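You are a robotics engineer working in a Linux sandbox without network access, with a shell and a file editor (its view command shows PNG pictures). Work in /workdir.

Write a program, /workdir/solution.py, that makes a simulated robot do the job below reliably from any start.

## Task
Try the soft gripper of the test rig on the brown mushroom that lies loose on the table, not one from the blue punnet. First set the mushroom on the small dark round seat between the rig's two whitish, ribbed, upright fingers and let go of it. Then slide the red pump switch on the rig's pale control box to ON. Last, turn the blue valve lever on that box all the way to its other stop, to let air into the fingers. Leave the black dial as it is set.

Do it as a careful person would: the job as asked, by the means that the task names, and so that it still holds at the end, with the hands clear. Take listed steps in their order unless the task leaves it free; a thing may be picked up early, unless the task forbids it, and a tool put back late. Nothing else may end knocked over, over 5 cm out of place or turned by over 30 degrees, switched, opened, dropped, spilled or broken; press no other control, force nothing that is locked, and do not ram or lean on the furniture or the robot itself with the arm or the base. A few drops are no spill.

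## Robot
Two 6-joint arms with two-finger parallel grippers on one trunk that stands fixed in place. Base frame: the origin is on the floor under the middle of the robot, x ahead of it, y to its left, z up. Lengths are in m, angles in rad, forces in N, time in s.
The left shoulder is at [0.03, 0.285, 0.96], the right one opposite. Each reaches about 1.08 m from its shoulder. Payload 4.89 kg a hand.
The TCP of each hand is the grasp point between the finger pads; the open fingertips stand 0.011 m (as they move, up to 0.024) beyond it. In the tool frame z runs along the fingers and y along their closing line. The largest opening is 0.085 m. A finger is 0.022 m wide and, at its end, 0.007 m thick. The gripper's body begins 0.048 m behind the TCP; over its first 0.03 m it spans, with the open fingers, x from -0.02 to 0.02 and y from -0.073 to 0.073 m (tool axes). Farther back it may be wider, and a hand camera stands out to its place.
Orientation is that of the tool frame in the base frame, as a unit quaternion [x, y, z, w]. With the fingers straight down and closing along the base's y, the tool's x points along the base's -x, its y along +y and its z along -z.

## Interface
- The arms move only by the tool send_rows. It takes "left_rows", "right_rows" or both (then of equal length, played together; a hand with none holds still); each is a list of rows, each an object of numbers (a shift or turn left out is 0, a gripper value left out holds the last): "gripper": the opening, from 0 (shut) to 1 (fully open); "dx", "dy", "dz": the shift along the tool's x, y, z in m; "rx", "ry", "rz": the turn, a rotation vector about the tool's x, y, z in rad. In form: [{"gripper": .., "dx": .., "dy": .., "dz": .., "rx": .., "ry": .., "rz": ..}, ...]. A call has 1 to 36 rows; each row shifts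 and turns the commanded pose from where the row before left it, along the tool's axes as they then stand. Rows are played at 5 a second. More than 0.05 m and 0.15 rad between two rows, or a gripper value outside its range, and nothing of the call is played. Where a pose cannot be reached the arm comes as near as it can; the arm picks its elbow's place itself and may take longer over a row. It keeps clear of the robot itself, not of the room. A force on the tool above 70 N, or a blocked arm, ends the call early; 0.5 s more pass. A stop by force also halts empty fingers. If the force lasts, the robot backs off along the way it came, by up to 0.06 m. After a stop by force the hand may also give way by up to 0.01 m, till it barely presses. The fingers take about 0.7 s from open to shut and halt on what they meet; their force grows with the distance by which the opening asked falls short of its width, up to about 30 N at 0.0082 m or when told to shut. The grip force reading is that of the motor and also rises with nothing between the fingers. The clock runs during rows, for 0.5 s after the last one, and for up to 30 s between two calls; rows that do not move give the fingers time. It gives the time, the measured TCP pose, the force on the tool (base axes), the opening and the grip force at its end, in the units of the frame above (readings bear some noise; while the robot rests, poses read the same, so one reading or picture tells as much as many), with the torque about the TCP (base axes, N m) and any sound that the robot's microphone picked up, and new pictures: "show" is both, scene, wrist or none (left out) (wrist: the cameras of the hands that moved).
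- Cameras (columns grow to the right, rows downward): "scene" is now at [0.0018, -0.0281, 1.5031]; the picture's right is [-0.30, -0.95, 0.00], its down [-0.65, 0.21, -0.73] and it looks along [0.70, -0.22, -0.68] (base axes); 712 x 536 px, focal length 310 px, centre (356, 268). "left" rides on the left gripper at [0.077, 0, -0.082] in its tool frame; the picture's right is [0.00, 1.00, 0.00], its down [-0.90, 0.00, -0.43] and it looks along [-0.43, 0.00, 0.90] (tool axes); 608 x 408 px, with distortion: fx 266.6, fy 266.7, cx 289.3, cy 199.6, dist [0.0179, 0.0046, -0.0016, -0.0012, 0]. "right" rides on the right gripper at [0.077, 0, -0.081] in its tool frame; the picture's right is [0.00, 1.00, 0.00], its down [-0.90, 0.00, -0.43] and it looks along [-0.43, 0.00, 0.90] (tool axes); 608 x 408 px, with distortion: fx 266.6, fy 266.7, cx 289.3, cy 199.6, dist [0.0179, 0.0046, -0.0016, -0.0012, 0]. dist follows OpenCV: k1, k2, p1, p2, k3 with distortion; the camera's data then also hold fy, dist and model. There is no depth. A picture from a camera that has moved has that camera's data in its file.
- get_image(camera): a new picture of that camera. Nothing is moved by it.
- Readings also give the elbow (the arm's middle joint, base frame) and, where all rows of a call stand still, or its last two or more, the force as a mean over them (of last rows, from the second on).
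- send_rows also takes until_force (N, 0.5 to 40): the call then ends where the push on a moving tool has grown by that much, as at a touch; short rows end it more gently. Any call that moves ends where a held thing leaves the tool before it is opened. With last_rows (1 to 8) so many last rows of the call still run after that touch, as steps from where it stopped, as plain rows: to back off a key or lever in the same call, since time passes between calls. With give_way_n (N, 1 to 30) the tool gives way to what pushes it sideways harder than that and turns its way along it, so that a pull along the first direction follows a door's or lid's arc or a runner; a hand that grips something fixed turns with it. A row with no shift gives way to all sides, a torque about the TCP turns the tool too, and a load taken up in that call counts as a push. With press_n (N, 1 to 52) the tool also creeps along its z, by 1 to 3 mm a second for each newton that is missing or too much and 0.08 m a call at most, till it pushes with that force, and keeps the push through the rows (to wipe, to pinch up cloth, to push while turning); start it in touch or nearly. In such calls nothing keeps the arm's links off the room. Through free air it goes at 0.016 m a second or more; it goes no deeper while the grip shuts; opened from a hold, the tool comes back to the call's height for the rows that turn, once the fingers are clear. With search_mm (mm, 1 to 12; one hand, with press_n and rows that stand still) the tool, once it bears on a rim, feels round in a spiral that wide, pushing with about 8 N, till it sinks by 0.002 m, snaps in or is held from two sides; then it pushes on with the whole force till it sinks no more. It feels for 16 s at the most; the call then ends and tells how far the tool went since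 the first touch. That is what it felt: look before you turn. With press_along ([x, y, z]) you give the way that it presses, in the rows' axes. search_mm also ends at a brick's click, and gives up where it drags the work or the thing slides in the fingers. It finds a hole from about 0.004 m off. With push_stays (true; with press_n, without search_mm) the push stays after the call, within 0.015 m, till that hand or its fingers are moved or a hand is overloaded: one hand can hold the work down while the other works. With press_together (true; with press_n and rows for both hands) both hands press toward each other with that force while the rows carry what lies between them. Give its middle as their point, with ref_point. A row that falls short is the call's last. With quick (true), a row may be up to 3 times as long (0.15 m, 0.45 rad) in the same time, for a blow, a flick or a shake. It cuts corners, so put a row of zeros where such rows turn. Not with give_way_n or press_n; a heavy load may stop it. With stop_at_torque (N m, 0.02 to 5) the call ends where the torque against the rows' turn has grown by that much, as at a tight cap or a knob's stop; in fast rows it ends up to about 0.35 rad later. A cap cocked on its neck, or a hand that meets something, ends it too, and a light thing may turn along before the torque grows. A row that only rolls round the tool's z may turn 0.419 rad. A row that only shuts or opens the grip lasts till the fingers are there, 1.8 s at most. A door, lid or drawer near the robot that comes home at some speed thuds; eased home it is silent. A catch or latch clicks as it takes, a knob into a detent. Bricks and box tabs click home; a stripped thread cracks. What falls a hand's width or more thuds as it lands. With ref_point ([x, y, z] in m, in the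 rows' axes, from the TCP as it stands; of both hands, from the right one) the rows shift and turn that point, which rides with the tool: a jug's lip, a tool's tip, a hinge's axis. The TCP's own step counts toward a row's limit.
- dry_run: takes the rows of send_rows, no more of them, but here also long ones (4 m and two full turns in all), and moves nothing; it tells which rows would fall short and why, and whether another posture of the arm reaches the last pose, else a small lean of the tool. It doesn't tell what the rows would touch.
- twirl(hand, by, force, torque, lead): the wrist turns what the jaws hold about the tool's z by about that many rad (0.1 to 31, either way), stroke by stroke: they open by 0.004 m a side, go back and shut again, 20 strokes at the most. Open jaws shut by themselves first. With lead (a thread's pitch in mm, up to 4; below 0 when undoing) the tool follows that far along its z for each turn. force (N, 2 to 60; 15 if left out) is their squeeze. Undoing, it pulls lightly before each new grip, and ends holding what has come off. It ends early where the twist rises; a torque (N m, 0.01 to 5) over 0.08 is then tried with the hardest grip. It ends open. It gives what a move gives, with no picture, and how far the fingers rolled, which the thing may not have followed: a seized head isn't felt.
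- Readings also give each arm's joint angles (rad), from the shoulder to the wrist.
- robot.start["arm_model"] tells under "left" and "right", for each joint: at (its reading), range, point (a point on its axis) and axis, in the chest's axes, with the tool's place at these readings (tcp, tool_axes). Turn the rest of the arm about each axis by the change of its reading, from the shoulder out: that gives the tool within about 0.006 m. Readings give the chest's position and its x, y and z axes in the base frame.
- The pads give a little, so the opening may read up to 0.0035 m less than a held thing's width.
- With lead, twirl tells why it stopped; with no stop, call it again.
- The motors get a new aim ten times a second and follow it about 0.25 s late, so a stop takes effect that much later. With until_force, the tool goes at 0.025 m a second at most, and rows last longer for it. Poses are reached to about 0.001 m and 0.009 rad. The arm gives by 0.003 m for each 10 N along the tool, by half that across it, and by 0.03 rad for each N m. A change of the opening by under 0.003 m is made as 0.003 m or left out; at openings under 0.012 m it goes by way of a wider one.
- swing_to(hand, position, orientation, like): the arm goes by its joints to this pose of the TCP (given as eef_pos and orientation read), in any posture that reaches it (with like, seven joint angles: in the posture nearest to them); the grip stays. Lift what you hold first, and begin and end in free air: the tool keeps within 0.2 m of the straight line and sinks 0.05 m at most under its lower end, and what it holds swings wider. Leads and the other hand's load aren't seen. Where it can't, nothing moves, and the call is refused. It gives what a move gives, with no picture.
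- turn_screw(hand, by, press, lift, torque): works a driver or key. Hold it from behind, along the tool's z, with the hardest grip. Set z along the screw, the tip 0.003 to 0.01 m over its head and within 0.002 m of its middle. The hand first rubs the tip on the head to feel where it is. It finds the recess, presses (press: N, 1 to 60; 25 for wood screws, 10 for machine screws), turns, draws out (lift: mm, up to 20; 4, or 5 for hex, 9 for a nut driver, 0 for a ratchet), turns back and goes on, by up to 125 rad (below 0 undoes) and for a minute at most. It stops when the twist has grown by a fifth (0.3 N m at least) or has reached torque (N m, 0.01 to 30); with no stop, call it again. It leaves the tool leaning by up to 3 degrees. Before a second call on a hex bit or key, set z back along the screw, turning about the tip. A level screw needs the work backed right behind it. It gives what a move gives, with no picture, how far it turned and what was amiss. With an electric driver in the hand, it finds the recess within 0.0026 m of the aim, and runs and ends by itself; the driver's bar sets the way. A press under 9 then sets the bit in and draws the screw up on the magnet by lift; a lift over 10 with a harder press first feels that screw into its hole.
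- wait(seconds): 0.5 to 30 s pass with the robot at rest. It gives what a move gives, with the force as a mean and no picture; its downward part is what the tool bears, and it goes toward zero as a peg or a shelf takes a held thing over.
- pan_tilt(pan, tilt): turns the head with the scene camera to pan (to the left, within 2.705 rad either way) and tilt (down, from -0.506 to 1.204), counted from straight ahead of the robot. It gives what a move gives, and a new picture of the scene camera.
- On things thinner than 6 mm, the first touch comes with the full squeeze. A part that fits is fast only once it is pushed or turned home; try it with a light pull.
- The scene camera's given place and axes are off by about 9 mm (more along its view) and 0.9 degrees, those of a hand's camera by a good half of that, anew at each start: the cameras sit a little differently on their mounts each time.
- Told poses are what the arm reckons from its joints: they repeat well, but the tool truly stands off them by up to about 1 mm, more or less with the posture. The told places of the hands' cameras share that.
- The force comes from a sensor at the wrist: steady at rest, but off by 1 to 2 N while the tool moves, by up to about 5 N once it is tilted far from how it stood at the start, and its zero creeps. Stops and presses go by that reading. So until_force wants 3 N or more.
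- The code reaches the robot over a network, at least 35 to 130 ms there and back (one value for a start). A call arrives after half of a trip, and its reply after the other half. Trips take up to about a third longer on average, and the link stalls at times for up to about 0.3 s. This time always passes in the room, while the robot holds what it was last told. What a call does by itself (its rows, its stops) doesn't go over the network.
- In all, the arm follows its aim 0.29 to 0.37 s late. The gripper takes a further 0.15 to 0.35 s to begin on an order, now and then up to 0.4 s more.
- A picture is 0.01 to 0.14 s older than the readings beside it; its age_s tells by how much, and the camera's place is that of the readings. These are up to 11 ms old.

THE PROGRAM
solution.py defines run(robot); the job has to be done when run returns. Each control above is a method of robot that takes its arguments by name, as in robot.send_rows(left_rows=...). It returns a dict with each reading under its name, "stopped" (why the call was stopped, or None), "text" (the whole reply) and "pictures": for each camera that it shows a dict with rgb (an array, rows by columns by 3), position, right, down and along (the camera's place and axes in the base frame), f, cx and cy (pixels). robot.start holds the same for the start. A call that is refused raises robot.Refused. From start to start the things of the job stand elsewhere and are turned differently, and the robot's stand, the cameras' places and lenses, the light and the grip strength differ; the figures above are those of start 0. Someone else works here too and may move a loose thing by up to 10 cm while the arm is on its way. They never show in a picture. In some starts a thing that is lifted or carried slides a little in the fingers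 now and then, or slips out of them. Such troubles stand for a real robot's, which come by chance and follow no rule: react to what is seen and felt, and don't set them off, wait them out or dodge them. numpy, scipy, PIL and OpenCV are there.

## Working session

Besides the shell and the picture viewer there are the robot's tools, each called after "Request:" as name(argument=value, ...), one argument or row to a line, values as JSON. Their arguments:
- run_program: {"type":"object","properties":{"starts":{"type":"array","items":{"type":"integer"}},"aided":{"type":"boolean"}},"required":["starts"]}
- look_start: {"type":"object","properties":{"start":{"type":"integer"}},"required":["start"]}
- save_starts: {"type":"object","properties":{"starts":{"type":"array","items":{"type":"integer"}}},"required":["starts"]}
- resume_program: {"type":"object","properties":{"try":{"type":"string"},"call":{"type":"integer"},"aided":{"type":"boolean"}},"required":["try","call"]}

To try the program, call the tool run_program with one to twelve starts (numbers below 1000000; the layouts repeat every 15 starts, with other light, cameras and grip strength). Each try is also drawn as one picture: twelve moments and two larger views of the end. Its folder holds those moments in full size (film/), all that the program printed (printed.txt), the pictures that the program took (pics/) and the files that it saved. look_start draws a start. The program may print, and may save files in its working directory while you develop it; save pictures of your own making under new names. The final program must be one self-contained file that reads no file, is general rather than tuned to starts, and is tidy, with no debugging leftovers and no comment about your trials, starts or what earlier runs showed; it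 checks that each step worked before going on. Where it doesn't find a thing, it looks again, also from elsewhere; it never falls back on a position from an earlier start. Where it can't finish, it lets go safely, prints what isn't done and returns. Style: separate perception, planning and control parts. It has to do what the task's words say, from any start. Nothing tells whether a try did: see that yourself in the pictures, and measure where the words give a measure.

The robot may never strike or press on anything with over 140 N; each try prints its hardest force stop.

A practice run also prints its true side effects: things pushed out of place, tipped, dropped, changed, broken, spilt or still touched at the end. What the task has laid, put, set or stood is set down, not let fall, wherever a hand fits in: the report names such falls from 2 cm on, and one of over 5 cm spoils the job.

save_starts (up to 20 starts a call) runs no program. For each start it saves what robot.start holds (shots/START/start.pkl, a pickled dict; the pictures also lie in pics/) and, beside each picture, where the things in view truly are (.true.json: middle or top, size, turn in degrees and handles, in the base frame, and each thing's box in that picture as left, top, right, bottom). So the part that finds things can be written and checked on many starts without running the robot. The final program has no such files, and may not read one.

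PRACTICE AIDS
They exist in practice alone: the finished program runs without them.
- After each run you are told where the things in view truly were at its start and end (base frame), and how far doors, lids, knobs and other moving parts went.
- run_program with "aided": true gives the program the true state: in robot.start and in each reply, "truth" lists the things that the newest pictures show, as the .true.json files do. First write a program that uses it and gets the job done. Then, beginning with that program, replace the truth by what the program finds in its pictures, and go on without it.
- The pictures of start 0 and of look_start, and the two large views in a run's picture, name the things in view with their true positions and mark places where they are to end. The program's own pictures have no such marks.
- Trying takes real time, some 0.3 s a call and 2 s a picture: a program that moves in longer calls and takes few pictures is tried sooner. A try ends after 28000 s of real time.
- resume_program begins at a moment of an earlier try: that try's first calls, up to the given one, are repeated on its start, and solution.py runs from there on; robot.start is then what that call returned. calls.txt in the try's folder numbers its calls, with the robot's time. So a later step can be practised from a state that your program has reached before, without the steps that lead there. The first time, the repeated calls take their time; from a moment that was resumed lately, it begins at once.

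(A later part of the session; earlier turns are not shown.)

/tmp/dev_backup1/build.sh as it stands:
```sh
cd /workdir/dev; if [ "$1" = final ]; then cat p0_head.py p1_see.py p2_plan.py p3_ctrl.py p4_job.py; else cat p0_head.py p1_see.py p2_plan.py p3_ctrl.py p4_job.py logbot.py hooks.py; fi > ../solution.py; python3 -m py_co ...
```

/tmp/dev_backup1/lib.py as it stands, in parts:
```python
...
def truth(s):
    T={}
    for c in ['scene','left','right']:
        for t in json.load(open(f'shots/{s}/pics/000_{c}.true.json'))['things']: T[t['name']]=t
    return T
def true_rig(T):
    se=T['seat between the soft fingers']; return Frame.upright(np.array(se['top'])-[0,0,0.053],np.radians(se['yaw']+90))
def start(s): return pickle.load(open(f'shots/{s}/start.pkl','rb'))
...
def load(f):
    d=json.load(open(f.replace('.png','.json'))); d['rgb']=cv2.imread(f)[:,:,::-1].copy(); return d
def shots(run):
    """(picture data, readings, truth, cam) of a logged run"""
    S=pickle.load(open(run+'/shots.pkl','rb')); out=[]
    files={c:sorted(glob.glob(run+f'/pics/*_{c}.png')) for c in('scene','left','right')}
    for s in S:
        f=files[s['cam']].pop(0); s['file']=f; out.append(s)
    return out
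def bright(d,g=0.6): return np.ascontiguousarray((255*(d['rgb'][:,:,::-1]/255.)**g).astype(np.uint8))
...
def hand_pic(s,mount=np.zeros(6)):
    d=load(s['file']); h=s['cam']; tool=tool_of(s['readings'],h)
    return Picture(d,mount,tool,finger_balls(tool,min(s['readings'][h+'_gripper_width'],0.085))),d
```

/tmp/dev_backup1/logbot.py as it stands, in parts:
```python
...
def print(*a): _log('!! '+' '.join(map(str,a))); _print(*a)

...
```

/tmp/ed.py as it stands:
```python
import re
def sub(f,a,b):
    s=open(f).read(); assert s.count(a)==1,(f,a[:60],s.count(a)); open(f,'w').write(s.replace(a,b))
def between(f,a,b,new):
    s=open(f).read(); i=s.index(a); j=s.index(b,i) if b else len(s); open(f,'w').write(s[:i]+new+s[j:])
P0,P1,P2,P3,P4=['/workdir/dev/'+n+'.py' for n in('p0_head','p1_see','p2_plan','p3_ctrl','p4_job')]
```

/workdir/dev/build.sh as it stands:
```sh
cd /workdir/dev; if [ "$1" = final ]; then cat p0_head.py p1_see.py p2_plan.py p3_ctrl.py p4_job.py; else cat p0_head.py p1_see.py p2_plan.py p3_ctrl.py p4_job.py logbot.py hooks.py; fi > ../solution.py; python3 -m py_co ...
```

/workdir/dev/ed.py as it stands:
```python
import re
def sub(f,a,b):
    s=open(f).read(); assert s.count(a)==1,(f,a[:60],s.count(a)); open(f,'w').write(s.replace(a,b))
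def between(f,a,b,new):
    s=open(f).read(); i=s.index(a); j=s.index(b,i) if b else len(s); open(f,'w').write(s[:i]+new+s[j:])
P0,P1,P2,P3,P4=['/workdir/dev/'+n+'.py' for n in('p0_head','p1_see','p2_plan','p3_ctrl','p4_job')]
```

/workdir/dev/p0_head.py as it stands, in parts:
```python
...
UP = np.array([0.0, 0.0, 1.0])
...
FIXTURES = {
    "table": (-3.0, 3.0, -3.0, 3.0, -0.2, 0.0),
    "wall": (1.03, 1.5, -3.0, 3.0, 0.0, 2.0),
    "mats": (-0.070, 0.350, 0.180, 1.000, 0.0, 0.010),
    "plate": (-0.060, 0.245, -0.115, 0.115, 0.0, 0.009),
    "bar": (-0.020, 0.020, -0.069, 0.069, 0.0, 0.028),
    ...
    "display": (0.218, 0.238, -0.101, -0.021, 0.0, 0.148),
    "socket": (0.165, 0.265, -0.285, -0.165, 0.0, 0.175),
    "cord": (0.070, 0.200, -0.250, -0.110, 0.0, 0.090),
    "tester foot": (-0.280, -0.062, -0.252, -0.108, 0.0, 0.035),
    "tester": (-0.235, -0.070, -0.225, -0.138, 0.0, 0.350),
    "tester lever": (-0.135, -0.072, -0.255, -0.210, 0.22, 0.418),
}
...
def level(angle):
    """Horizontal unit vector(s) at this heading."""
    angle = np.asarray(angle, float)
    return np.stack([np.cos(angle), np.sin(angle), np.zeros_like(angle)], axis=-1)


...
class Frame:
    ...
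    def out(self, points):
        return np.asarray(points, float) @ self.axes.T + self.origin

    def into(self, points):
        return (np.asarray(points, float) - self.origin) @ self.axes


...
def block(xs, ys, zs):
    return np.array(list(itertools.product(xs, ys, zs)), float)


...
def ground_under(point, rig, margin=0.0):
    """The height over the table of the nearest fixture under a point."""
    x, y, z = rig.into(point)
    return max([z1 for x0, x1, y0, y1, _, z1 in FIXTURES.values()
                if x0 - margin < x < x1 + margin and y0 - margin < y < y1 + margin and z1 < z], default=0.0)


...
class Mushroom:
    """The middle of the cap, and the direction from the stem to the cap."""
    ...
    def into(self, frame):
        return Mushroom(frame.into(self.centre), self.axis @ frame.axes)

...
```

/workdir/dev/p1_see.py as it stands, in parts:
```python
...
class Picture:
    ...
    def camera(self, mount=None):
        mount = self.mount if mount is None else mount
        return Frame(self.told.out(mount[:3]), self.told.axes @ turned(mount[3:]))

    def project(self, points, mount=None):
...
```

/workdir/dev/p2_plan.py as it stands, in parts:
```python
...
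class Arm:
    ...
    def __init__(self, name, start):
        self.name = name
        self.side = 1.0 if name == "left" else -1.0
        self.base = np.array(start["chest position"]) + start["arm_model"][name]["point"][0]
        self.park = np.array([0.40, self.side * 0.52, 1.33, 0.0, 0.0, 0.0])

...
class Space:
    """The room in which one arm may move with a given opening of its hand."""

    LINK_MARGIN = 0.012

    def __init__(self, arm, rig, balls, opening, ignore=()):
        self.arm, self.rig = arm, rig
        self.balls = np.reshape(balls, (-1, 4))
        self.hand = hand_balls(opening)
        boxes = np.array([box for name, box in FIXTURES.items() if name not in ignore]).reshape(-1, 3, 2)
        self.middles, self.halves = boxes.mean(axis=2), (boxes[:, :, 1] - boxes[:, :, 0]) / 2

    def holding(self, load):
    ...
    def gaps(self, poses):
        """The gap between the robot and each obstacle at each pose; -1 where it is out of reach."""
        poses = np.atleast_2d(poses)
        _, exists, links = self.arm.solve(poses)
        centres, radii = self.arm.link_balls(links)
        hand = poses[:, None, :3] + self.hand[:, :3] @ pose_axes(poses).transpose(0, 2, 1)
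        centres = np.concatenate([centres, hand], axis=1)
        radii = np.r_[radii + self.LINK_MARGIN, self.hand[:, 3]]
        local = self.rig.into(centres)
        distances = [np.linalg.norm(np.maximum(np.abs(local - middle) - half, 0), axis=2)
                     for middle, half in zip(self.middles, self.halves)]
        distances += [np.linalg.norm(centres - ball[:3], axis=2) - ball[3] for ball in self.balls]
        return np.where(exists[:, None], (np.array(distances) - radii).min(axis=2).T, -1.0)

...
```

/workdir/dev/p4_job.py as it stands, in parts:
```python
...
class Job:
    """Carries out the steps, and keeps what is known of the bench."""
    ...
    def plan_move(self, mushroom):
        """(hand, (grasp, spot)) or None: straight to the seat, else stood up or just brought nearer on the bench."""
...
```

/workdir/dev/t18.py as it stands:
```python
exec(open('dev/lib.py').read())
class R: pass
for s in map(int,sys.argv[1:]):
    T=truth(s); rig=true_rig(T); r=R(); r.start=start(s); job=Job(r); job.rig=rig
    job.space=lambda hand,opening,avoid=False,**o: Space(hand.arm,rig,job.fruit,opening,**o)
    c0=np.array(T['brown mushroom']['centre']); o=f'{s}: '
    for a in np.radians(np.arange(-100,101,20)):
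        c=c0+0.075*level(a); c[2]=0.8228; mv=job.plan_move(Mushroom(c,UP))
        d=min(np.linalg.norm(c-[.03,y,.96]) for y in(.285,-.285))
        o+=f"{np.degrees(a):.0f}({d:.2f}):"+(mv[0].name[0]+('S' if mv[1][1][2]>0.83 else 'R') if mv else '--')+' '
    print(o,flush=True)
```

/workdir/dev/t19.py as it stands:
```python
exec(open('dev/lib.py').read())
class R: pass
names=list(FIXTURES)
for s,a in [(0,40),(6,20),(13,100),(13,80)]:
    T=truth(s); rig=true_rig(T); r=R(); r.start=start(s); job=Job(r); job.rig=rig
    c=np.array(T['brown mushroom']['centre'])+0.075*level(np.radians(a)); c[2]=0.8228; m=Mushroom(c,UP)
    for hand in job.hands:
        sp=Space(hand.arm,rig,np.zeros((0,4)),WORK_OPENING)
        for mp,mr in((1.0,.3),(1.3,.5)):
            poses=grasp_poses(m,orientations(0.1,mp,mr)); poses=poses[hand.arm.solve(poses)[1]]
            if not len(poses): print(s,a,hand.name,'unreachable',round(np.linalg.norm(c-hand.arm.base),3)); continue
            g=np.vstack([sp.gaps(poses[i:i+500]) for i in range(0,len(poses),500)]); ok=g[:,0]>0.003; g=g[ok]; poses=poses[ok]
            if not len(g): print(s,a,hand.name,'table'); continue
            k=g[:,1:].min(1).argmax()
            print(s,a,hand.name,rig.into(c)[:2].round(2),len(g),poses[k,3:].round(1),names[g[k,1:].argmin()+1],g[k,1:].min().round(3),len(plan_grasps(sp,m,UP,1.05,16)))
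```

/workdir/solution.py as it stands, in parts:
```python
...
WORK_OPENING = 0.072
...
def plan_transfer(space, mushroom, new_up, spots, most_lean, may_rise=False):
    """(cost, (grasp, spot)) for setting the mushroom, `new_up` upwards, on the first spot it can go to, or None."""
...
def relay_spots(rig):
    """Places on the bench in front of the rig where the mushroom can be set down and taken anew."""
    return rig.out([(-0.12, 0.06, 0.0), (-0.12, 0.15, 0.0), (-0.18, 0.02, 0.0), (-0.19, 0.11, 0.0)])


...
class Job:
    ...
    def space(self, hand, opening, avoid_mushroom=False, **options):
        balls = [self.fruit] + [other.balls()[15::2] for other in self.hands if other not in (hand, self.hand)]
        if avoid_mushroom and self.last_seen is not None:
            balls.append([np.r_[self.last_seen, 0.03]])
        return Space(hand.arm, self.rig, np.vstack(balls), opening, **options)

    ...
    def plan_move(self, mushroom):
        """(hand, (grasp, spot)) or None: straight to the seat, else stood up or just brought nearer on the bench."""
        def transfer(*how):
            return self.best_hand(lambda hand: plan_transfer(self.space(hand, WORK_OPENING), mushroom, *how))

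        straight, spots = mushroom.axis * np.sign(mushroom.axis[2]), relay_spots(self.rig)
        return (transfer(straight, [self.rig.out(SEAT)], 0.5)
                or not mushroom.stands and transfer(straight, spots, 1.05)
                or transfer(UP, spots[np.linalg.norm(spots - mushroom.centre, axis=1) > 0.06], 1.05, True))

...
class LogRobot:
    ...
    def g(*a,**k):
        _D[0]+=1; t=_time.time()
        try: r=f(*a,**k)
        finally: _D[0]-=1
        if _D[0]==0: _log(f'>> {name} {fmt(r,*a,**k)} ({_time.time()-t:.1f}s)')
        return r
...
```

```bash
cd /workdir; python3 - <<'E'
exec(open('/workdir/dev/ed.py').read())
sub(P0,'''    "tester": (-0.235, -0.070, -0.225, -0.138, 0.0, 0.350),
''','''    "tester frame": (-0.228, -0.085, -0.202, -0.158, 0.0, 0.345),
    "tester head": (-0.157, -0.074, -0.214, -0.146, 0.207, 0.289),
    "tester gauge": (-0.233, -0.196, -0.215, -0.145, 0.165, 0.302),
''')
sub(P2,'''    LINK_MARGIN = 0.012
''','''    # The links are known less well than the hand: they get a margin, and their gaps count for less.
    LINK_MARGIN, LINK_TRUST = 0.004, 0.7
''')
sub(P2,'''        radii = np.r_[radii + self.LINK_MARGIN, self.hand[:, 3]]
''','''        trust = np.r_[np.full(len(radii), self.LINK_TRUST), np.ones(len(self.hand))]
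        radii = np.r_[radii + self.LINK_MARGIN, self.hand[:, 3]]
''')
sub(P2,'(np.array(distances) - radii).min(axis=2).T','(trust * (np.array(distances) - radii)).min(axis=2).T')
E
python3 dev/t18.py 13 4 & python3 dev/t18.py 6 0; wait
```

```text
13: -100(1.02):rS -80(1.04):rR -60(1.07):rR -40(1.09):-- -20(1.11):-- 0(1.11):-- 20(1.10):-- 40(1.08):-- 60(1.06):-- 80(1.03):-- 100(1.01):lR 
6: -100(0.95):rS -80(0.98):rS -60(1.00):rS -40(1.03):rS -20(1.05):rR 0(1.06):rR 20(1.05):lR 40(1.03):lR 60(1.01):lR 80(0.98):lR 100(0.96):rS 
4: -100(0.91):rS -80(0.93):rS -60(0.96):rS -40(0.97):rS -20(0.98):rS 0(0.97):rR 20(0.96):-- 40(0.95):-- 60(0.93):rR 80(0.90):rS 100(0.87):rS 
0: -100(0.92):rS -80(0.95):rS -60(0.97):rS -40(0.99):rS -20(1.01):rS 0(1.02):rR 20(1.01):rR 40(0.99):rR 60(0.96):rR 80(0.94):rS 100(0.91):rS 
```

```bash
cd /workdir; sed -i 's/for s,a in .*/for s,a in [(4,20),(4,40),(13,80),(13,60)]:/' dev/t19.py; python3 dev/t19.py
```

```text
4 20 left [-0.25  0.07] 2434 [ 1.2 -0.9 -0.3] tester gauge 0.025 16
4 20 left [-0.25  0.07] 2771 [ 1.7 -1.1  0.2] tester gauge 0.035 16
4 20 right [-0.25  0.07] 525 [ 1.1  0.5 -0.3] socket 0.002 0
4 20 right [-0.25  0.07] 525 [ 1.1  0.5 -0.3] socket 0.002 0
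4 40 left [-0.26  0.04] 2984 [ 1.2 -1.  -0.3] tester gauge 0.039 16
4 40 left [-0.26  0.04] 3380 [ 1.3 -1.1 -0.2] tester foot 0.041 16
4 40 right [-0.26  0.04] 529 [0.1 0.5 0.3] socket 0.001 0
4 40 right [-0.26  0.04] 529 [0.1 0.5 0.3] socket 0.001 0
13 80 left [-0.31  0.21] 798 [ 2.2 -1.   0.3] tester lever 0.001 0
13 80 left [-0.31  0.21] 832 [ 2.2 -1.1  0.3] tester lever 0.008 0
13 80 right unreachable 1.115
13 80 right unreachable 1.115
13 60 left [-0.32  0.24] 341 [ 2.1 -1.  -0.1] tester lever 0.007 0
13 60 left [-0.32  0.24] 341 [ 2.1 -1.  -0.1] tester lever 0.007 0
13 60 right unreachable 1.132
13 60 right unreachable 1.132
```

```bash
cd /workdir; cat > dev/t20.py <<'E'
exec(open('dev/lib.py').read())
C=[]
for run in sorted(glob.glob('runs/03[34]*')+glob.glob('runs/015*')+glob.glob('runs/010*')):
    rig=true_rig(truth(int(run.split('start')[1])%15))
    for s in shots(run):
        if s['cam']=='scene': continue
        d=json.load(open(s['file'].replace('.png','.json'))); eye=np.array(d['position']); A=np.array([d['right'],d['down'],d['along']])
        v=(rig.out([(.22,-.28,.17),(.22,-.17,.17)])-eye)@A.T
        if (v[:,2]>0).all() and (np.abs(v[:,0]/v[:,2])<1).all() and (v[:,1]/v[:,2]<0.25).all() and (v[:,1]/v[:,2]>-0.72).all(): C.append((rig.into(eye),s,rig))
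print(len(C)); ims=[]; keep=[]
for target in [(.2,0,.25),(-.3,0,.3),(.22,-.22,.5),(.4,-.1,.3)]:
    e,s,rig=min(C,key=lambda c:np.linalg.norm(c[0]-target)); p,d=hand_pic(s); im=bright(d); print(e.round(2),s['file'])
    S=round(7*np.linalg.norm(e-[.22,-.22,.15]),1); im=cv2.resize(im,None,fx=S,fy=S,interpolation=cv2.INTER_CUBIC)
    for n in('socket','plug'):
        if n not in FIXTURES: continue
        B=block(*np.reshape(FIXTURES[n],(3,2))); px=(p.project(rig.out(B))+.5)*S-.5
        for i in range(8):
            for b in(1,2,4):
                if i&b: cv2.line(im,tuple(px[i].round().astype(int)),tuple(px[i^b].round().astype(int)),(0,255,0),1)
    c=p.project(rig.out([(.22,-.225,.11)]))[0]*S
    ims.append(cv2.getRectSubPix(im,(400,400),tuple(map(float,c))))
cv2.imwrite('/tmp/t.png',np.vstack([np.hstack(ims[:2]),np.hstack(ims[2:])]))
E
python3 dev/t20.py
```

```text
5
[ 0.13 -0.02  0.36] runs/034_start7/pics/023_left.png
[-0.38  0.05  0.36] runs/034_start7/pics/028_left.png
[ 0.16 -0.33  0.47] runs/015_start30/pics/000_left.png
[ 0.13 -0.02  0.36] runs/034_start7/pics/023_left.png
```

View /tmp/t.png

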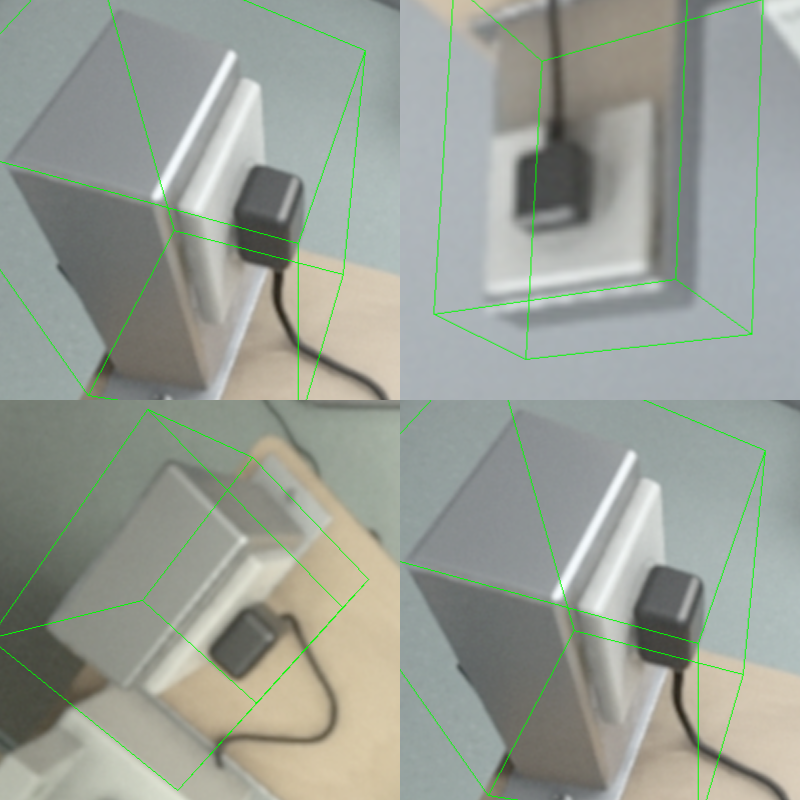

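```bash
cd /workdir; cat > /tmp/a.py <<'E'
exec(open('dev/lib.py').read())
def mk(run,f):
    s=[s for s in shots(run) if s['file'].endswith(f)][0]; rig=true_rig(truth(int(run.split('start')[1])%15)); p=hand_pic(s)[0]
    S=round(7*np.linalg.norm(rig.into(p.camera().origin)-[.22,-.22,.15]),1); c=p.project(rig.out([(.22,-.225,.11)]))[0]*S
    return lambda x,px:((p.project(rig.out([x]))[0]+.5)*S-.5-c+199.5-px)/S
a=mk('runs/034_start7','023_left.png'); b=mk('runs/015_start30','000_left.png')
for pa,pb in [((157,199),(126,288)),((233,51),(244,140)),((7,164),(47,223)),((118,10),(170,62)),((302,177),(272,240))]:
    r=least_squares(lambda x:np.r_[a(x,pa),b(x,pb)],[.22,-.22,.15]); print(r.x.round(4),np.abs(r.fun).max().round(1))
E
python3 /tmp/a.py
```

```text
[ 0.2143 -0.1809  0.1579] 0.6
[ 0.2149 -0.2723  0.1583] 1.0
[ 0.2556 -0.18    0.1555] 1.0
[ 0.2556 -0.2728  0.1565] 1.7
[ 0.1806 -0.2408  0.1286] 0.6
```

```bash
cd /workdir; python3 - <<'E'
exec(open('/workdir/dev/ed.py').read())
sub(P0,'''    "socket": (0.165, 0.265, -0.285, -0.165, 0.0, 0.175),
''','''    "socket": (0.200, 0.260, -0.276, -0.175, 0.0, 0.163),
    "plug": (0.175, 0.200, -0.246, -0.204, 0.0, 0.135),
''')
E
cat > dev/t18.py <<'E'
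exec(open('dev/lib.py').read())
class R: pass
for s in map(int,sys.argv[1:]):
    T=truth(s); rig=true_rig(T); r=R(); r.start=start(s); job=Job(r); job.rig=rig
    job.space=lambda hand,opening,avoid=False,**o: Space(hand.arm,rig,job.fruit,opening,**o)
    c0=np.array(T['brown mushroom']['centre']); o=f'{s:2d}: '; bad=[]
    for rad in (0.055,0.095):
      for a in np.radians(np.arange(0,360,30)+(15 if rad>.07 else 0)):
        c=c0+rad*level(a); c[2]=0.8228; q=rig.into(c)
        d=min(np.linalg.norm(c-[.03,y,.96]) for y in(.285,-.285))
        if q[0]<-0.345 or ground_under(c+UP*.03,rig,0.024)>0 or d>1.06: o+='.'; continue
        mv=job.plan_move(Mushroom(c,UP))
        o+=(('S' if mv[1][1][2]>0.83 else mv[0].name[0]) if mv else 'X')
        if not mv: bad.append((q[:2].round(2).tolist(),round(d,2)))
      o+=' '
    print(o,bad,flush=True)
E
export OMP_NUM_THREADS=1; time (python3 dev/t18.py 13 4 8 3 1 2 7 & python3 dev/t18.py 6 0 5 9 10 11 12 14; wait)
```

```text
13: ..XXrSSSSr.. ..XlrSSSSr..  [([-0.3, 0.24], np.float64(1.05)), ([-0.29, 0.22], np.float64(1.02)), ([-0.33, 0.21], np.float64(1.04))]
 6: rrrSSSSSSSSS .llSSSSSSSS.  []
 4: SSSSSSSSSSSS lXrSSSSSSSSr  [([-0.28, 0.03], np.float64(0.95))]
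 0: SSSSSSSSSSSS rlrSSSS.SSSr  []
 8: SSSSSS....SS rrSSS.....Sr  []
 5: SSSS..SSSSSS SSS...SSSSSS  []
 3: SSSSSSSSSSSS SSS...SSSSSS  []
 9: SSSSS...SSSS SSSS....SSSS  []
 1: SSSS.....SSS SSS......SSS  []
10: SSSS.....SSS SSS......SSS  []
 2: SSSSSSS..... SSSSSS......  []
11: SSSS.....SSS SSS......SSS  []
 7: SSSSSSSSSSSS .SSSSSSSSSS.  []
12: SSSSSSSSSSSS SSSSSSSSSSSS  []
14: SSSS.....SSS SSSS....SSSS  []
real	5m36.979s
user	9m13.796s
sys	0m24.319s
```

```bash
cd /workdir; python3 - <<'E'
exec(open('/workdir/dev/ed.py').read())
sub(P2,'''    return rig.out([(-0.12, 0.06, 0.0), (-0.12, 0.15, 0.0), (-0.18, 0.02, 0.0), (-0.19, 0.11, 0.0)])
''','''    spots = (-0.12, 0.06), (-0.12, 0.15), (-0.18, 0.02), (-0.19, 0.11), (-0.23, 0.03)
    return rig.out([(x, y, 0.0) for x, y in spots])
''')
sub(P4,'axis=1) > 0.06], 1.05, True)','axis=1) > 0.05], 1.05, True)')
E
sh dev/build.sh; cat >> solution.py <<'E'
_pm=Job.plan_move; _st=[0]
def _plan(self,m):
    q=self.rig.into(m.centre)
    if not hasattr(self,'goal'): self.goal=min([(-0.245,0.04),(-0.245,0.09),(-0.28,0.18)],key=lambda g:abs(g[1]-q[1]))
    if _st[0]==0 and np.linalg.norm(q[:2]-self.goal)>0.02:
        h=self.hands[1]; f=plan_transfer(self.space(h,WORK_OPENING),m,UP,[self.rig.out([*self.goal,0])],1.05,True)
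        if f: return h,f[1]
    elif np.linalg.norm(q[:2]-self.goal)<0.02:
        _st[0]=1; h=self.hands[0]; sp=relay_spots(self.rig); sp=np.vstack([sp[:4],self.rig.out([[self.goal[0]+0.025,self.goal[1]-0.01,0]])])
        f=plan_transfer(self.space(h,WORK_OPENING),m,UP,sp,1.05,True); print('left plan',bool(f))
        if f: return h,f[1]
    return _pm(self,m)
Job.plan_move=_plan
E
```

```text
1536 ../solution.py
```

Request:
run_program(
  starts=[4,0,6],
  aided=true,
)

```text
start 4: the program ran to its end; ended at 167 s after 83 calls; force stops 0; side effects: none; picture: runs/035_start4/film.png
truly, at the start (base frame, m): brown mushroom middle [0.895, 0.069, 0.819], turned -68.0 degrees; seat between the soft fingers top [0.739, -0.039, 0.853], turned 135.0 degrees; air pump switch middle [0.68, -0.209, 0.897], slid to 0.0 (shut 0.0, open 0.016); air valve middle [0.576, -0.116, 0.901], turned to -50.0 degrees (shut -50.0, open 50.0); tester lever middle [0.649, 0.197, 1.122], turned to -0.0 degrees (shut 0.0, open 90.0); finger rig plug middle [0.441, -0.018, 0.915], turned 135.0 degrees; pressure regulator middle [0.624, -0.161, 0.898], turned to 120.0 degrees (shut 0.0, open 270.0); force gauge middle [0.749, 0.225, 1.042], slid to -0.0 (shut 0.0, open 0.065); right soft finger tip middle [0.707, -0.006, 0.908], turned to -0.0 degrees (shut 0.0, open 40.0); finger rig cord middle [0.497, -0.015, 0.818]; left soft finger tip middle [0.771, -0.071, 0.908], turned to -0.0 degrees (shut 0.0, open 40.0); right soft finger upper link middle [0.706, -0.006, 0.885], turned to -0.1 degrees (shut 0.0, open 40.0)
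truly, at the end (base frame, m): brown mushroom middle [0.739, -0.039, 0.873], turned -141.0 degrees; seat between the soft fingers top [0.739, -0.039, 0.853], turned 135.0 degrees; air pump switch middle [0.668, -0.22, 0.897], slid to 0.016 (shut 0.0, open 0.016); air valve middle [0.562, -0.103, 0.901], turned to 50.0 degrees (shut -50.0, open 50.0)
truly, parts that move: air pump switch slides from 0 (shut) to 16 (open) mm: 0 at the start, 0 to 16 on the way, 16 at the end; air valve turns from -50 (shut) to 50 (open) degrees: -50 at the start, -50 to 50 on the way, 50 at the end; tester lever turns from 0 (shut) to 90 (open) degrees: -0 at the start, -0 to -0 on the way, -0 at the end; pressure regulator turns from 0 (shut) to 270 (open) degrees: 120 at the start, 120 to 120 on the way, 120 at the end; force gauge slides from 0 (shut) to 65 (open) mm: -0 at the start, -0 to -0 on the way, -0 at the end; right soft finger tip turns from 0 (shut) to 40 (open) degrees: -0 at the start, -0 to 12.8 on the way, 12.8 at the end; left soft finger tip turns from 0 (shut) to 40 (open) degrees: -0 at the start, -0 to 12.8 on the way, 12.8 at the end; right soft finger upper link turns from 0 (shut) to 40 (open) degrees: -0.1 at the start, -0.1 to 11.9 on the way, 11.9 at the end
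Done: the mushroom is on the seat, the pump is on and the valve is open.

start 0: the program ran to its end; ended at 187 s after 94 calls; force stops 0; side effects: none; picture: runs/035_start0/film.png
truly, at the start (base frame, m): brown mushroom middle [0.925, 0.016, 0.819], turned 110.0 degrees; seat between the soft fingers top [0.739, -0.039, 0.853], turned 135.0 degrees; air pump switch middle [0.68, -0.209, 0.897], slid to 0.0 (shut 0.0, open 0.016); air valve middle [0.576, -0.116, 0.901], turned to -50.0 degrees (shut -50.0, open 50.0); tester lever middle [0.649, 0.197, 1.122], turned to -0.0 degrees (shut 0.0, open 90.0); force gauge middle [0.749, 0.225, 1.042], slid to -0.0 (shut 0.0, open 0.065); finger rig plug middle [0.441, -0.018, 0.915], turned 135.0 degrees; right soft finger tip middle [0.707, -0.006, 0.908], turned to -0.0 degrees (shut 0.0, open 40.0); right soft finger upper link middle [0.706, -0.006, 0.885], turned to -0.1 degrees (shut 0.0, open 40.0); right soft finger lower link middle [0.706, -0.006, 0.862], turned to -0.1 degrees (shut 0.0, open 40.0); pressure regulator middle [0.624, -0.161, 0.898], turned to 120.0 degrees (shut 0.0, open 270.0); finger rig cord middle [0.497, -0.015, 0.818]; right soft finger root middle [0.706, -0.006, 0.839], turned to -0.2 degrees (shut 0.0, open 40.0); left soft finger tip middle [0.771, -0.071, 0.908], turned to -0.0 degrees (shut 0.0, open 40.0)
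truly, at the end (base frame, m): brown mushroom middle [0.739, -0.04, 0.873], turned 179.0 degrees; seat between the soft fingers top [0.739, -0.039, 0.853], turned 135.0 degrees; air pump switch middle [0.668, -0.22, 0.897], slid to 0.016 (shut 0.0, open 0.016); air valve middle [0.562, -0.103, 0.901], turned to 50.0 degrees (shut -50.0, open 50.0)
truly, parts that move: air pump switch slides from 0 (shut) to 16 (open) mm: 0 at the start, 0 to 16 on the way, 16 at the end; air valve turns from -50 (shut) to 50 (open) degrees: -50 at the start, -50 to 50 on the way, 50 at the end; tester lever turns from 0 (shut) to 90 (open) degrees: -0 at the start, -0 to -0 on the way, -0 at the end; force gauge slides from 0 (shut) to 65 (open) mm: -0 at the start, -0 to -0 on the way, -0 at the end; right soft finger tip turns from 0 (shut) to 40 (open) degrees: -0 at the start, -0 to 12.8 on the way, 12.8 at the end; right soft finger upper link turns from 0 (shut) to 40 (open) degrees: -0.1 at the start, -0.1 to 12.2 on the way, 12.2 at the end; right soft finger lower link turns from 0 (shut) to 40 (open) degrees: -0.1 at the start, -0.1 to 11.2 on the way, 11.1 at the end; pressure regulator turns from 0 (shut) to 270 (open) degrees: 120 at the start, 120 to 120 on the way, 120 at the end
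Looking again: the mushroom is no longer where it was.
Done: the mushroom is on the seat, the pump is on and the valve is open.

start 6: the program ran to its end; ended at 167 s after 90 calls; force stops 0; side effects: none; picture: runs/035_start6/film.png
truly, at the start (base frame, m): brown mushroom middle [0.966, -0.013, 0.819], turned 129.0 degrees; seat between the soft fingers top [0.668, -0.039, 0.853], turned 135.0 degrees; air pump switch middle [0.609, -0.209, 0.897], slid to 0.0 (shut 0.0, open 0.016); air valve middle [0.505, -0.116, 0.901], turned to -50.0 degrees (shut -50.0, open 50.0); pressure regulator middle [0.553, -0.161, 0.898], turned to 120.0 degrees (shut 0.0, open 270.0); finger rig plug middle [0.37, -0.018, 0.915], turned 135.0 degrees; left soft finger tip middle [0.701, -0.071, 0.908], turned to -0.0 degrees (shut 0.0, open 40.0); right soft finger tip middle [0.636, -0.006, 0.908], turned to -0.0 degrees (shut 0.0, open 40.0); left soft finger upper link middle [0.701, -0.072, 0.885], turned to -0.1 degrees (shut 0.0, open 40.0); right soft finger upper link middle [0.635, -0.006, 0.885], turned to -0.1 degrees (shut 0.0, open 40.0); tester lever middle [0.578, 0.197, 1.122], turned to -0.0 degrees (shut 0.0, open 90.0); air hose middle [0.587, -0.057, 0.821]; left soft finger lower link middle [0.701, -0.072, 0.862], turned to -0.1 degrees (shut 0.0, open 40.0); right soft finger lower link middle [0.635, -0.006, 0.862], turned to -0.1 degrees (shut 0.0, open 40.0); left soft finger root middle [0.701, -0.072, 0.839], turned to -0.2 degrees (shut 0.0, open 40.0); finger rig cord middle [0.426, -0.015, 0.818]
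truly, at the end (base frame, m): brown mushroom middle [0.668, -0.04, 0.873], turned 66.0 degrees; seat between the soft fingers top [0.668, -0.039, 0.853], turned 135.0 degrees; air pump switch middle [0.598, -0.22, 0.897], slid to 0.016 (shut 0.0, open 0.016); air valve middle [0.492, -0.103, 0.901], turned to 50.0 degrees (shut -50.0, open 50.0); tester lever middle [0.578, 0.197, 1.122], turned to -0.0 degrees (shut 0.0, open 90.0)
truly, parts that move: air pump switch slides from 0 (shut) to 16 (open) mm: 0 at the start, 0 to 16 on the way, 16 at the end; air valve turns from -50 (shut) to 50 (open) degrees: -50 at the start, -50 to 50 on the way, 50 at the end; pressure regulator turns from 0 (shut) to 270 (open) degrees: 120 at the start, 120 to 120 on the way, 120 at the end; left soft finger tip turns from 0 (shut) to 40 (open) degrees: -0 at the start, -0 to 12.8 on the way, 12.8 at the end; right soft finger tip turns from 0 (shut) to 40 (open) degrees: -0 at the start, -0 to 12.8 on the way, 12.8 at the end; left soft finger upper link turns from 0 (shut) to 40 (open) degrees: -0.1 at the start, -0.1 to 11.9 on the way, 11.9 at the end; right soft finger upper link turns from 0 (shut) to 40 (open) degrees: -0.1 at the start, -0.1 to 12.1 on the way, 12.1 at the end; tester lever turns from 0 (shut) to 90 (open) degrees: -0 at the start, -0 to -0 on the way, -0 at the end
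Done: the mushroom is on the seat, the pump is on and the valve is open.
```

```bash
cd /workdir; ls; ls dev; cat dev/build.sh; wc -l dev/p*.py
```

```text
__pycache__
dev
pics
runs
shots
solution.py
start0
ba0.py
base.py
build.sh
crops.py
e1.py
e2.py
e3.py
ed.py
fitcap.py
fitmodel.py
hooks.py
lg.sh
lib.py
logbot.py
mont.py
p0_head.py
p1_see.py
p2_plan.py
p3_ctrl.py
p4_job.py
sm.py
t1.py
t10.py
t11.py
t12.py
t13.py
t14.py
t15.py
t16.py
t17.py
t18.py
t19.py
t2.py
t20.py
t3.py
t4.py
t5.py
t6.py
t7.py
t8.py
t9.py
util.py
x1.py
x10.py
x11.py
x12.py
x13.py
x14.py
x15.py
x2.py
x3.py
x4.py
x5.py
x6.py
x7.py
x8.py
x9.py
cd /workdir/dev; if [ "$1" = final ]; then cat p0_head.py p1_see.py p2_plan.py p3_ctrl.py p4_job.py; else cat p0_head.py p1_see.py p2_plan.py p3_ctrl.py p4_job.py logbot.py hooks.py; fi > ../solution.py; python3 -m py_compile ../solution.py; wc -l ../solution.py
  234 dev/p0_head.py
  348 dev/p1_see.py
  424 dev/p2_plan.py
  119 dev/p3_ctrl.py
  346 dev/p4_job.py
 1471 total
```

```bash
cd /workdir; cat dev/p4_job.py
```

```text
# ======================================================================
# The job
# ======================================================================

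HEAD_SWEEP = [(0.0, 0.85), (0.6, 0.85), (-0.6, 0.85)]
SEAT = np.array([0.0, 0.0, SEAT_TOP])
SWITCH_AREA = block(SWITCH_OFF[0] + [-0.007, 0.023], SWITCH_OFF[1] + [-0.008, 0.008], [0.1])
VALVE_AREA = np.r_[VALVE_PIVOT, 0.1] + 0.034 * level(np.linspace(VALVE_VENT, VALVE_FILL, 4))
RIG_AREA = np.vstack([SEAT + SEAT_RADIUS * circle(8), SWITCH_AREA, VALVE_AREA])


class Job:
    """Carries out the steps, and keeps what is known of the bench."""

    def __init__(self, robot):
        readings = dict(robot.start)
        self.robot = robot
        self.hands = [Hand(robot, name, readings) for name in ("left", "right")]
        self.hand = None
        self.rig = None
        self.fruit = np.zeros((0, 4))
        self.last_seen = None
        self.load = None
        self.load_seen = None

    # ---- getting about

    def space(self, hand, opening, avoid_mushroom=False, **options):
        balls = [self.fruit] + [other.balls()[15::2] for other in self.hands if other not in (hand, self.hand)]
        if avoid_mushroom and self.last_seen is not None:
            balls.append([np.r_[self.last_seen, 0.03]])
        return Space(hand.arm, self.rig, np.vstack(balls), opening, **options)

    def travel(self, *goals):
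        """Take the empty hand to the first of these poses that it has a way to."""
        hand = self.hand
        space = self.space(hand, hand.opening, avoid_mushroom=True)
        margins = (0.03, 0.012) if any(h.calibrated for h in self.hands) else (0.06, 0.04)
        paths = (space.route(hand.pose, goal, margin) for margin in margins for goal in goals)
        hand.move(next(filter(None, paths), None))

    def park(self):
        if self.hand:
            self.travel(self.hand.arm.park)
            self.hand = None

    def use(self, hand):
        """Make this the working hand; the first time, it measures the rig and its own camera."""
        if hand is not self.hand:
            self.park()
            self.hand = hand
        pictures = []
        while not hand.calibrated:
            if len(pictures) == 5:
                raise Failure("the rig is not recognised from close by")
            pictures.append(self.view(self.rig.out(RIG_AREA), 0.27, pictures))
            if len(pictures) > 1:
                rig, mount, match = measure_rig(pictures[-2:], self.rig)
                if match > 0.6:
                    self.rig, hand.mount, hand.calibrated = rig, mount, True

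    def best_hand(self, plan):
        """The hand with the cheapest plan, and that plan; `plan(hand)` gives (cost, plan) or None."""
        options = [(found[0] + 0.25 * (hand is not self.hand), hand, found[1])
                   for hand, found in zip(self.hands, map(plan, self.hands)) if found]
        return min(options, key=lambda option: option[0])[1:] if options else None

    # ---- looking

    def note_fruit(self, picture):
        near = np.linalg.norm(self.fruit[:, :3] - picture.camera().origin, axis=1) < 0.5
        fruit = fruit_balls(picture, self.rig)
        seen_anew = np.any(np.linalg.norm(self.fruit[:, None, :3] - fruit[:, :3], axis=2) < 0.06, axis=1)
        gone = near & picture.shows(self.fruit[:, :3], self.rig) & (len(fruit) > 0)
        self.fruit = np.vstack([self.fruit[~seen_anew & ~gone], fruit])

    def view(self, points, distance, earlier=()):
        space = self.space(self.hand, self.hand.opening, avoid_mushroom=True)
        self.travel(*plan_views(space, self.hand.pose, points, distance, earlier))
        return self.hand.picture()

    def scene_pictures(self):
        """Pictures of the head camera: as it stands, then turned this way and that."""
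        for turn in [None] + HEAD_SWEEP:
            self.park()
            reply = self.robot.pan_tilt(pan=turn[0], tilt=turn[1]) if turn else self.robot.get_image(camera="scene")
            yield Picture(reply["pictures"]["scene"], in_view=np.vstack([hand.balls() for hand in self.hands]))

    def find_rig(self):
        """Lift both hands out of the way and find the rig and the loose things roughly."""
        for hand in self.hands:
            hand.move([shifted(hand.pose, (hand.arm.park[2] - hand.pose[2]) * UP), hand.arm.park])
        found = []
        for picture in self.scene_pictures():
            headings = np.radians(np.arange(0, 360, 3))
            found.append((*search_rig(picture, np.array([0.6, 0.0, BENCH_HEIGHT]), 0.75, headings), picture))
            if found[-1][1] > 0.82:
                break
        self.rig, score, picture = max(found, key=lambda f: f[1])
        if score < 0.6:
            raise Failure("the rig is nowhere to be seen")
        self.note_fruit(picture)
        self.last_seen = next(iter(brown_spots(picture, self.rig)), None)

    def places_to_search(self):
        if self.last_seen is not None:
            yield self.last_seen
        for picture in self.scene_pictures():
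            self.note_fruit(picture)
            yield from brown_spots(picture, self.rig)[:2]
        yield from self.rig.out([(x, y, CAP_CENTRE) for x, y in ((0.05, 0.05), (-0.2, 0.0), (-0.2, 0.3), (-0.2, 0.6))])

    def inspect(self, place):
        """The mushroom at or near this place, from two close views that agree, or None."""
        pictures, spots, tried, tries = [], [], [], 2
        while len(tried) < tries:
            picture = self.view(place + 0.02 * circle(4), 0.21, tried[-2:])
            tried.append(picture)
            self.note_fruit(picture)
            found = brown_spots(picture, self.rig) + brown_spots(picture, self.rig, SEAT_TOP + CAP_CENTRE)
            if not found:
                continue
            tries = 6
            place = self.last_seen = min(found, key=lambda spot: np.linalg.norm((spot - place) * [1, 1, 3]))
            if not picture.holds(picture.project(place + 0.03 * circle(8))).all():
                continue
            pictures, spots = pictures[-1:] + [picture], spots[-1:] + [place]
            if len(pictures) == 2:
                mushroom, match = resting_mushroom(pictures, spots, self.rig)
                if match > 0.6:
                    self.last_seen = mushroom.centre
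                    return mushroom
        return None

    def find_mushroom(self):
        for place in self.places_to_search():
            if self.hand is None:
                self.use(self.hand_for(place))
            mushroom = self.inspect(place)
            if mushroom:
                return mushroom
        return None

    def hand_for(self, place):
        """The hand that would take a mushroom standing here, else the nearer one."""
        move = self.plan_move(Mushroom(place, UP))
        return move[0] if move else min(self.hands, key=lambda hand: np.linalg.norm(hand.arm.base - place))

    # ---- the mushroom

    def plan_move(self, mushroom):
        """(hand, (grasp, spot)) or None: straight to the seat, else stood up or just brought nearer on the bench."""
        def transfer(*how):
            return self.best_hand(lambda hand: plan_transfer(self.space(hand, WORK_OPENING), mushroom, *how))

        straight, spots = mushroom.axis * np.sign(mushroom.axis[2]), relay_spots(self.rig)
        return (transfer(straight, [self.rig.out(SEAT)], 0.5)
                or not mushroom.stands and transfer(straight, spots, 1.05)
                or transfer(UP, spots[np.linalg.norm(spots - mushroom.centre, axis=1) > 0.05], 1.05, True))

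    def pick(self, mushroom, grasp):
        hand = self.hand
        hand.set_opening(WORK_OPENING)
        self.travel(grasp.hover)
        shift = np.zeros(3)
        for pose in ((grasp.hover + grasp.pose) / 2, grasp.pose, None):
            picture = hand.picture()
            if cap_in_view(picture, mushroom, self.rig):
                seen, match = fit_cap([picture], mushroom, self.rig, SAME_TILT_AND_HEIGHT, (12, 6, 4))
                shift = seen.centre - mushroom.centre
                if match < 0.35 or np.linalg.norm(shift) > 0.008:
                    raise Failure("the mushroom is no longer where it was")
            if pose is not None:
                hand.move([shifted(pose, shift)], 0.025, until_force=6)
        closing = hand.tool.axes[:, 1]
        hand.grip_gently(mushroom.extent(closing) + mushroom.extent(-closing))
        off_plan = hand.tool.into(mushroom.centre + shift) - grasp.load.mushroom.centre
        self.load, self.load_seen = grasp.load.moved(off_plan * [1, 0, 1], np.zeros(3)), None
        self.look_at_load()
        hand.move([shifted(hand.pose, CARRY_HEIGHT * UP)], 0.03)
        if not hand.grips() and not self.look_at_load():
            raise Failure("the mushroom has stayed behind")

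    def look_at_load(self):
        """Whether the mushroom is seen between the pads; notes if it has slid or turned there."""
        picture = self.hand.picture()
        before = self.load_seen or self.load.mushroom
        mushroom, match = fit_cap([picture], before.out_of(picture.tool), self.rig, ANY_POSE, (24, 12, 6, 4))
        if match < GOOD_MATCH or not cap_in_view(picture, mushroom, self.rig):
            return False
        seen = mushroom.into(picture.tool)
        if self.load_seen:
            shift, turn = seen.centre - before.centre, np.cross(before.axis, seen.axis)
            slid, tipped = shift[2] > 0.005, np.linalg.norm(turn) > 0.1
            self.load = self.load.moved(slid * shift * [1, 0, 1], tipped * turn)
        self.load_seen = seen
        return abs(seen.centre[0]) < PAD_HALF_WIDTH and seen.centre[2] < tip_reach(self.hand.opening) - 0.004

    def still_held(self):
        return self.look_at_load() or self.hand.grips()

    def put(self, spot):
        hand = self.hand
        space = self.space(hand, WORK_OPENING)
        found = plan_put(space, self.load, spot, hand.pose[3])
        if not found:
            raise Failure("there is no room to set the mushroom down")
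        hand.move(plan_carry(space.holding(self.load), hand.pose, found[1], may_rise=True), 0.1)
        landing = replan_landing(space, self.load, spot, hand.pose) if self.still_held() else None
        if landing is None:
            raise Failure("the mushroom has slipped in the fingers")
        hand.move([shifted(landing, max(hand.pose[2] - landing[2], 0.006) * UP)], 0.02)
        self.lower(landing)
        self.release()

    def lower(self, landing):
        """Lower the load till it touches; a stop well above the landing is no touch."""
        hand = self.hand
        for _ in range(3):
            hand.follow([shifted(landing, -0.003 * UP)], 0.005, until_force=3)
            if hand.pose[2] < landing[2] + 0.004 or not hand.grips():
                return

    def release(self):
        hand = self.hand
        self.load, self.last_seen = None, hand.tool.out(self.load.mushroom.centre)
        hand.set_opening(hand.opening + 0.008)
        hand.set_opening(WORK_OPENING)
        hand.draw_back()

    def let_go(self):
        """After trouble: set what is still held on the table, and bring the hand up into free air."""
        hand = self.hand
        if not self.load:
            if hand and self.rig.into(hand.tool.origin)[2] < 0.15:
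                hand.draw_back()
            return
        for spot in relay_spots(self.rig):
            if ground_under(hand.tool.origin, self.rig, CAP_RADIUS) == 0 or not self.still_held():
                break
            with contextlib.suppress(Failure):
                return self.put(spot)
        if self.still_held():
            mushroom = self.load.mushroom.out_of(hand.tool)
            height = self.rig.into(mushroom.centre)[2] - mushroom.extent(-UP) - ground_under(mushroom.centre, self.rig)
            self.lower(shifted(hand.pose, -max(height, 0.0) * UP))
        self.release()

    def seat_mushroom(self):
        for _ in range(16):
            try:
                mushroom = self.find_mushroom()
                if not mushroom:
                    break
                seated = on_seat(mushroom, self.rig)
                if seated and mushroom.stands:
                    return
                move = self.plan_move(mushroom)
                if not move and seated:
                    return
                if not move:
                    raise Failure("no hand can take the mushroom where it lies")
                hand, (grasp, spot) = move
                self.use(hand)
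                self.pick(mushroom, grasp)
                self.put(spot)
            except Failure as trouble:
                print(f"Looking again: {trouble}.")
                self.let_go()
        raise Failure("the loose mushroom was not found, or could not be brought to the seat")

    def check_seated(self):
        pictures = []
        while len(pictures) < 3:
            pictures.append(self.view(self.last_seen + 0.02 * circle(4), 0.21, pictures))
            mushroom, match = fit_cap(pictures[-1:], Mushroom(self.last_seen, UP), self.rig, SAME_TILT_AND_HEIGHT)
            if match > 0.3 and on_seat(mushroom, self.rig):
                return
        raise Failure("the mushroom is no longer seen on the seat")

    # ---- the controls

    def push(self, stroke):
        """Push a control with the shut fingertips; returns whether its stop was felt."""
        best = self.best_hand(lambda hand: plan_push(self.space(hand, 0.0, True, ignore=[stroke.fixture]), stroke))
        if not best:
            raise Failure(f"no hand reaches the {stroke.fixture}")
        hand, (over, start, *course, beyond, backed, lifted) = best
        self.use(hand)
        hand.set_opening(0.0)
        self.travel(over)
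        hand.move([start], 0.02, until_force=5)
        felt = hand.follow(course, 0.015, until_force=7) or hand.follow([beyond], 0.003, until_force=5)
        at_end = np.linalg.norm((hand.pose - beyond)[:3]) < 0.012
        hand.move([backed, lifted] if at_end else [hand.pose + over - start], 0.03)
        return bool(felt)

    def work_control(self, stroke_from, read, area, setting, stop, tolerance):
        """Push a control from `setting` until its stop is both felt and seen to be reached."""
        for _ in range(4):
            try:
                felt = self.push(stroke_from(setting))
            except Failure as trouble:
                print(f"Looking again: {trouble}.")
                self.let_go()
                felt = False
            pictures = []
            while len(pictures) < 3:
                pictures.append(self.view(self.rig.out(area), 0.18, pictures))
                seen, match = read(pictures[-1], self.rig)
                if match > 0.4:
                    if felt and stop - seen < tolerance:
                        return
                    setting = seen
                    break
        raise Failure(f"the {stroke_from(setting).fixture} does not go to its stop")

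    def slide_switch(self):
        self.work_control(switch_stroke, read_switch, SWITCH_AREA, 0.0, SWITCH_TRAVEL, 0.0035)

    def turn_valve(self):
        self.work_control(valve_stroke, read_valve, VALVE_AREA, VALVE_VENT, VALVE_FILL, np.radians(10.0))


def run(robot):
    job = Job(robot)
    steps = [("set the mushroom on the seat", job.seat_mushroom),
             ("slide the pump switch to ON", job.slide_switch),
             ("turn the valve lever to its other stop", job.turn_valve),
             ("have the mushroom stay on the seat", job.check_seated),
             ("take the hands clear", job.park)]
    try:
        job.find_rig()
        while steps:
            steps[0][1]()
            steps.pop(0)
        print("Done: the mushroom is on the seat, the pump is on and the valve is open.")
    except (Failure, robot.Refused) as trouble:
        print(f"Stopped: {trouble}. Not done: {'; '.join(name for name, _ in steps)}.")
        try:
            job.let_go()
            job.park()
        except (Failure, robot.Refused) as trouble:
            print(f"The hand stays where it is: {trouble}.")
```

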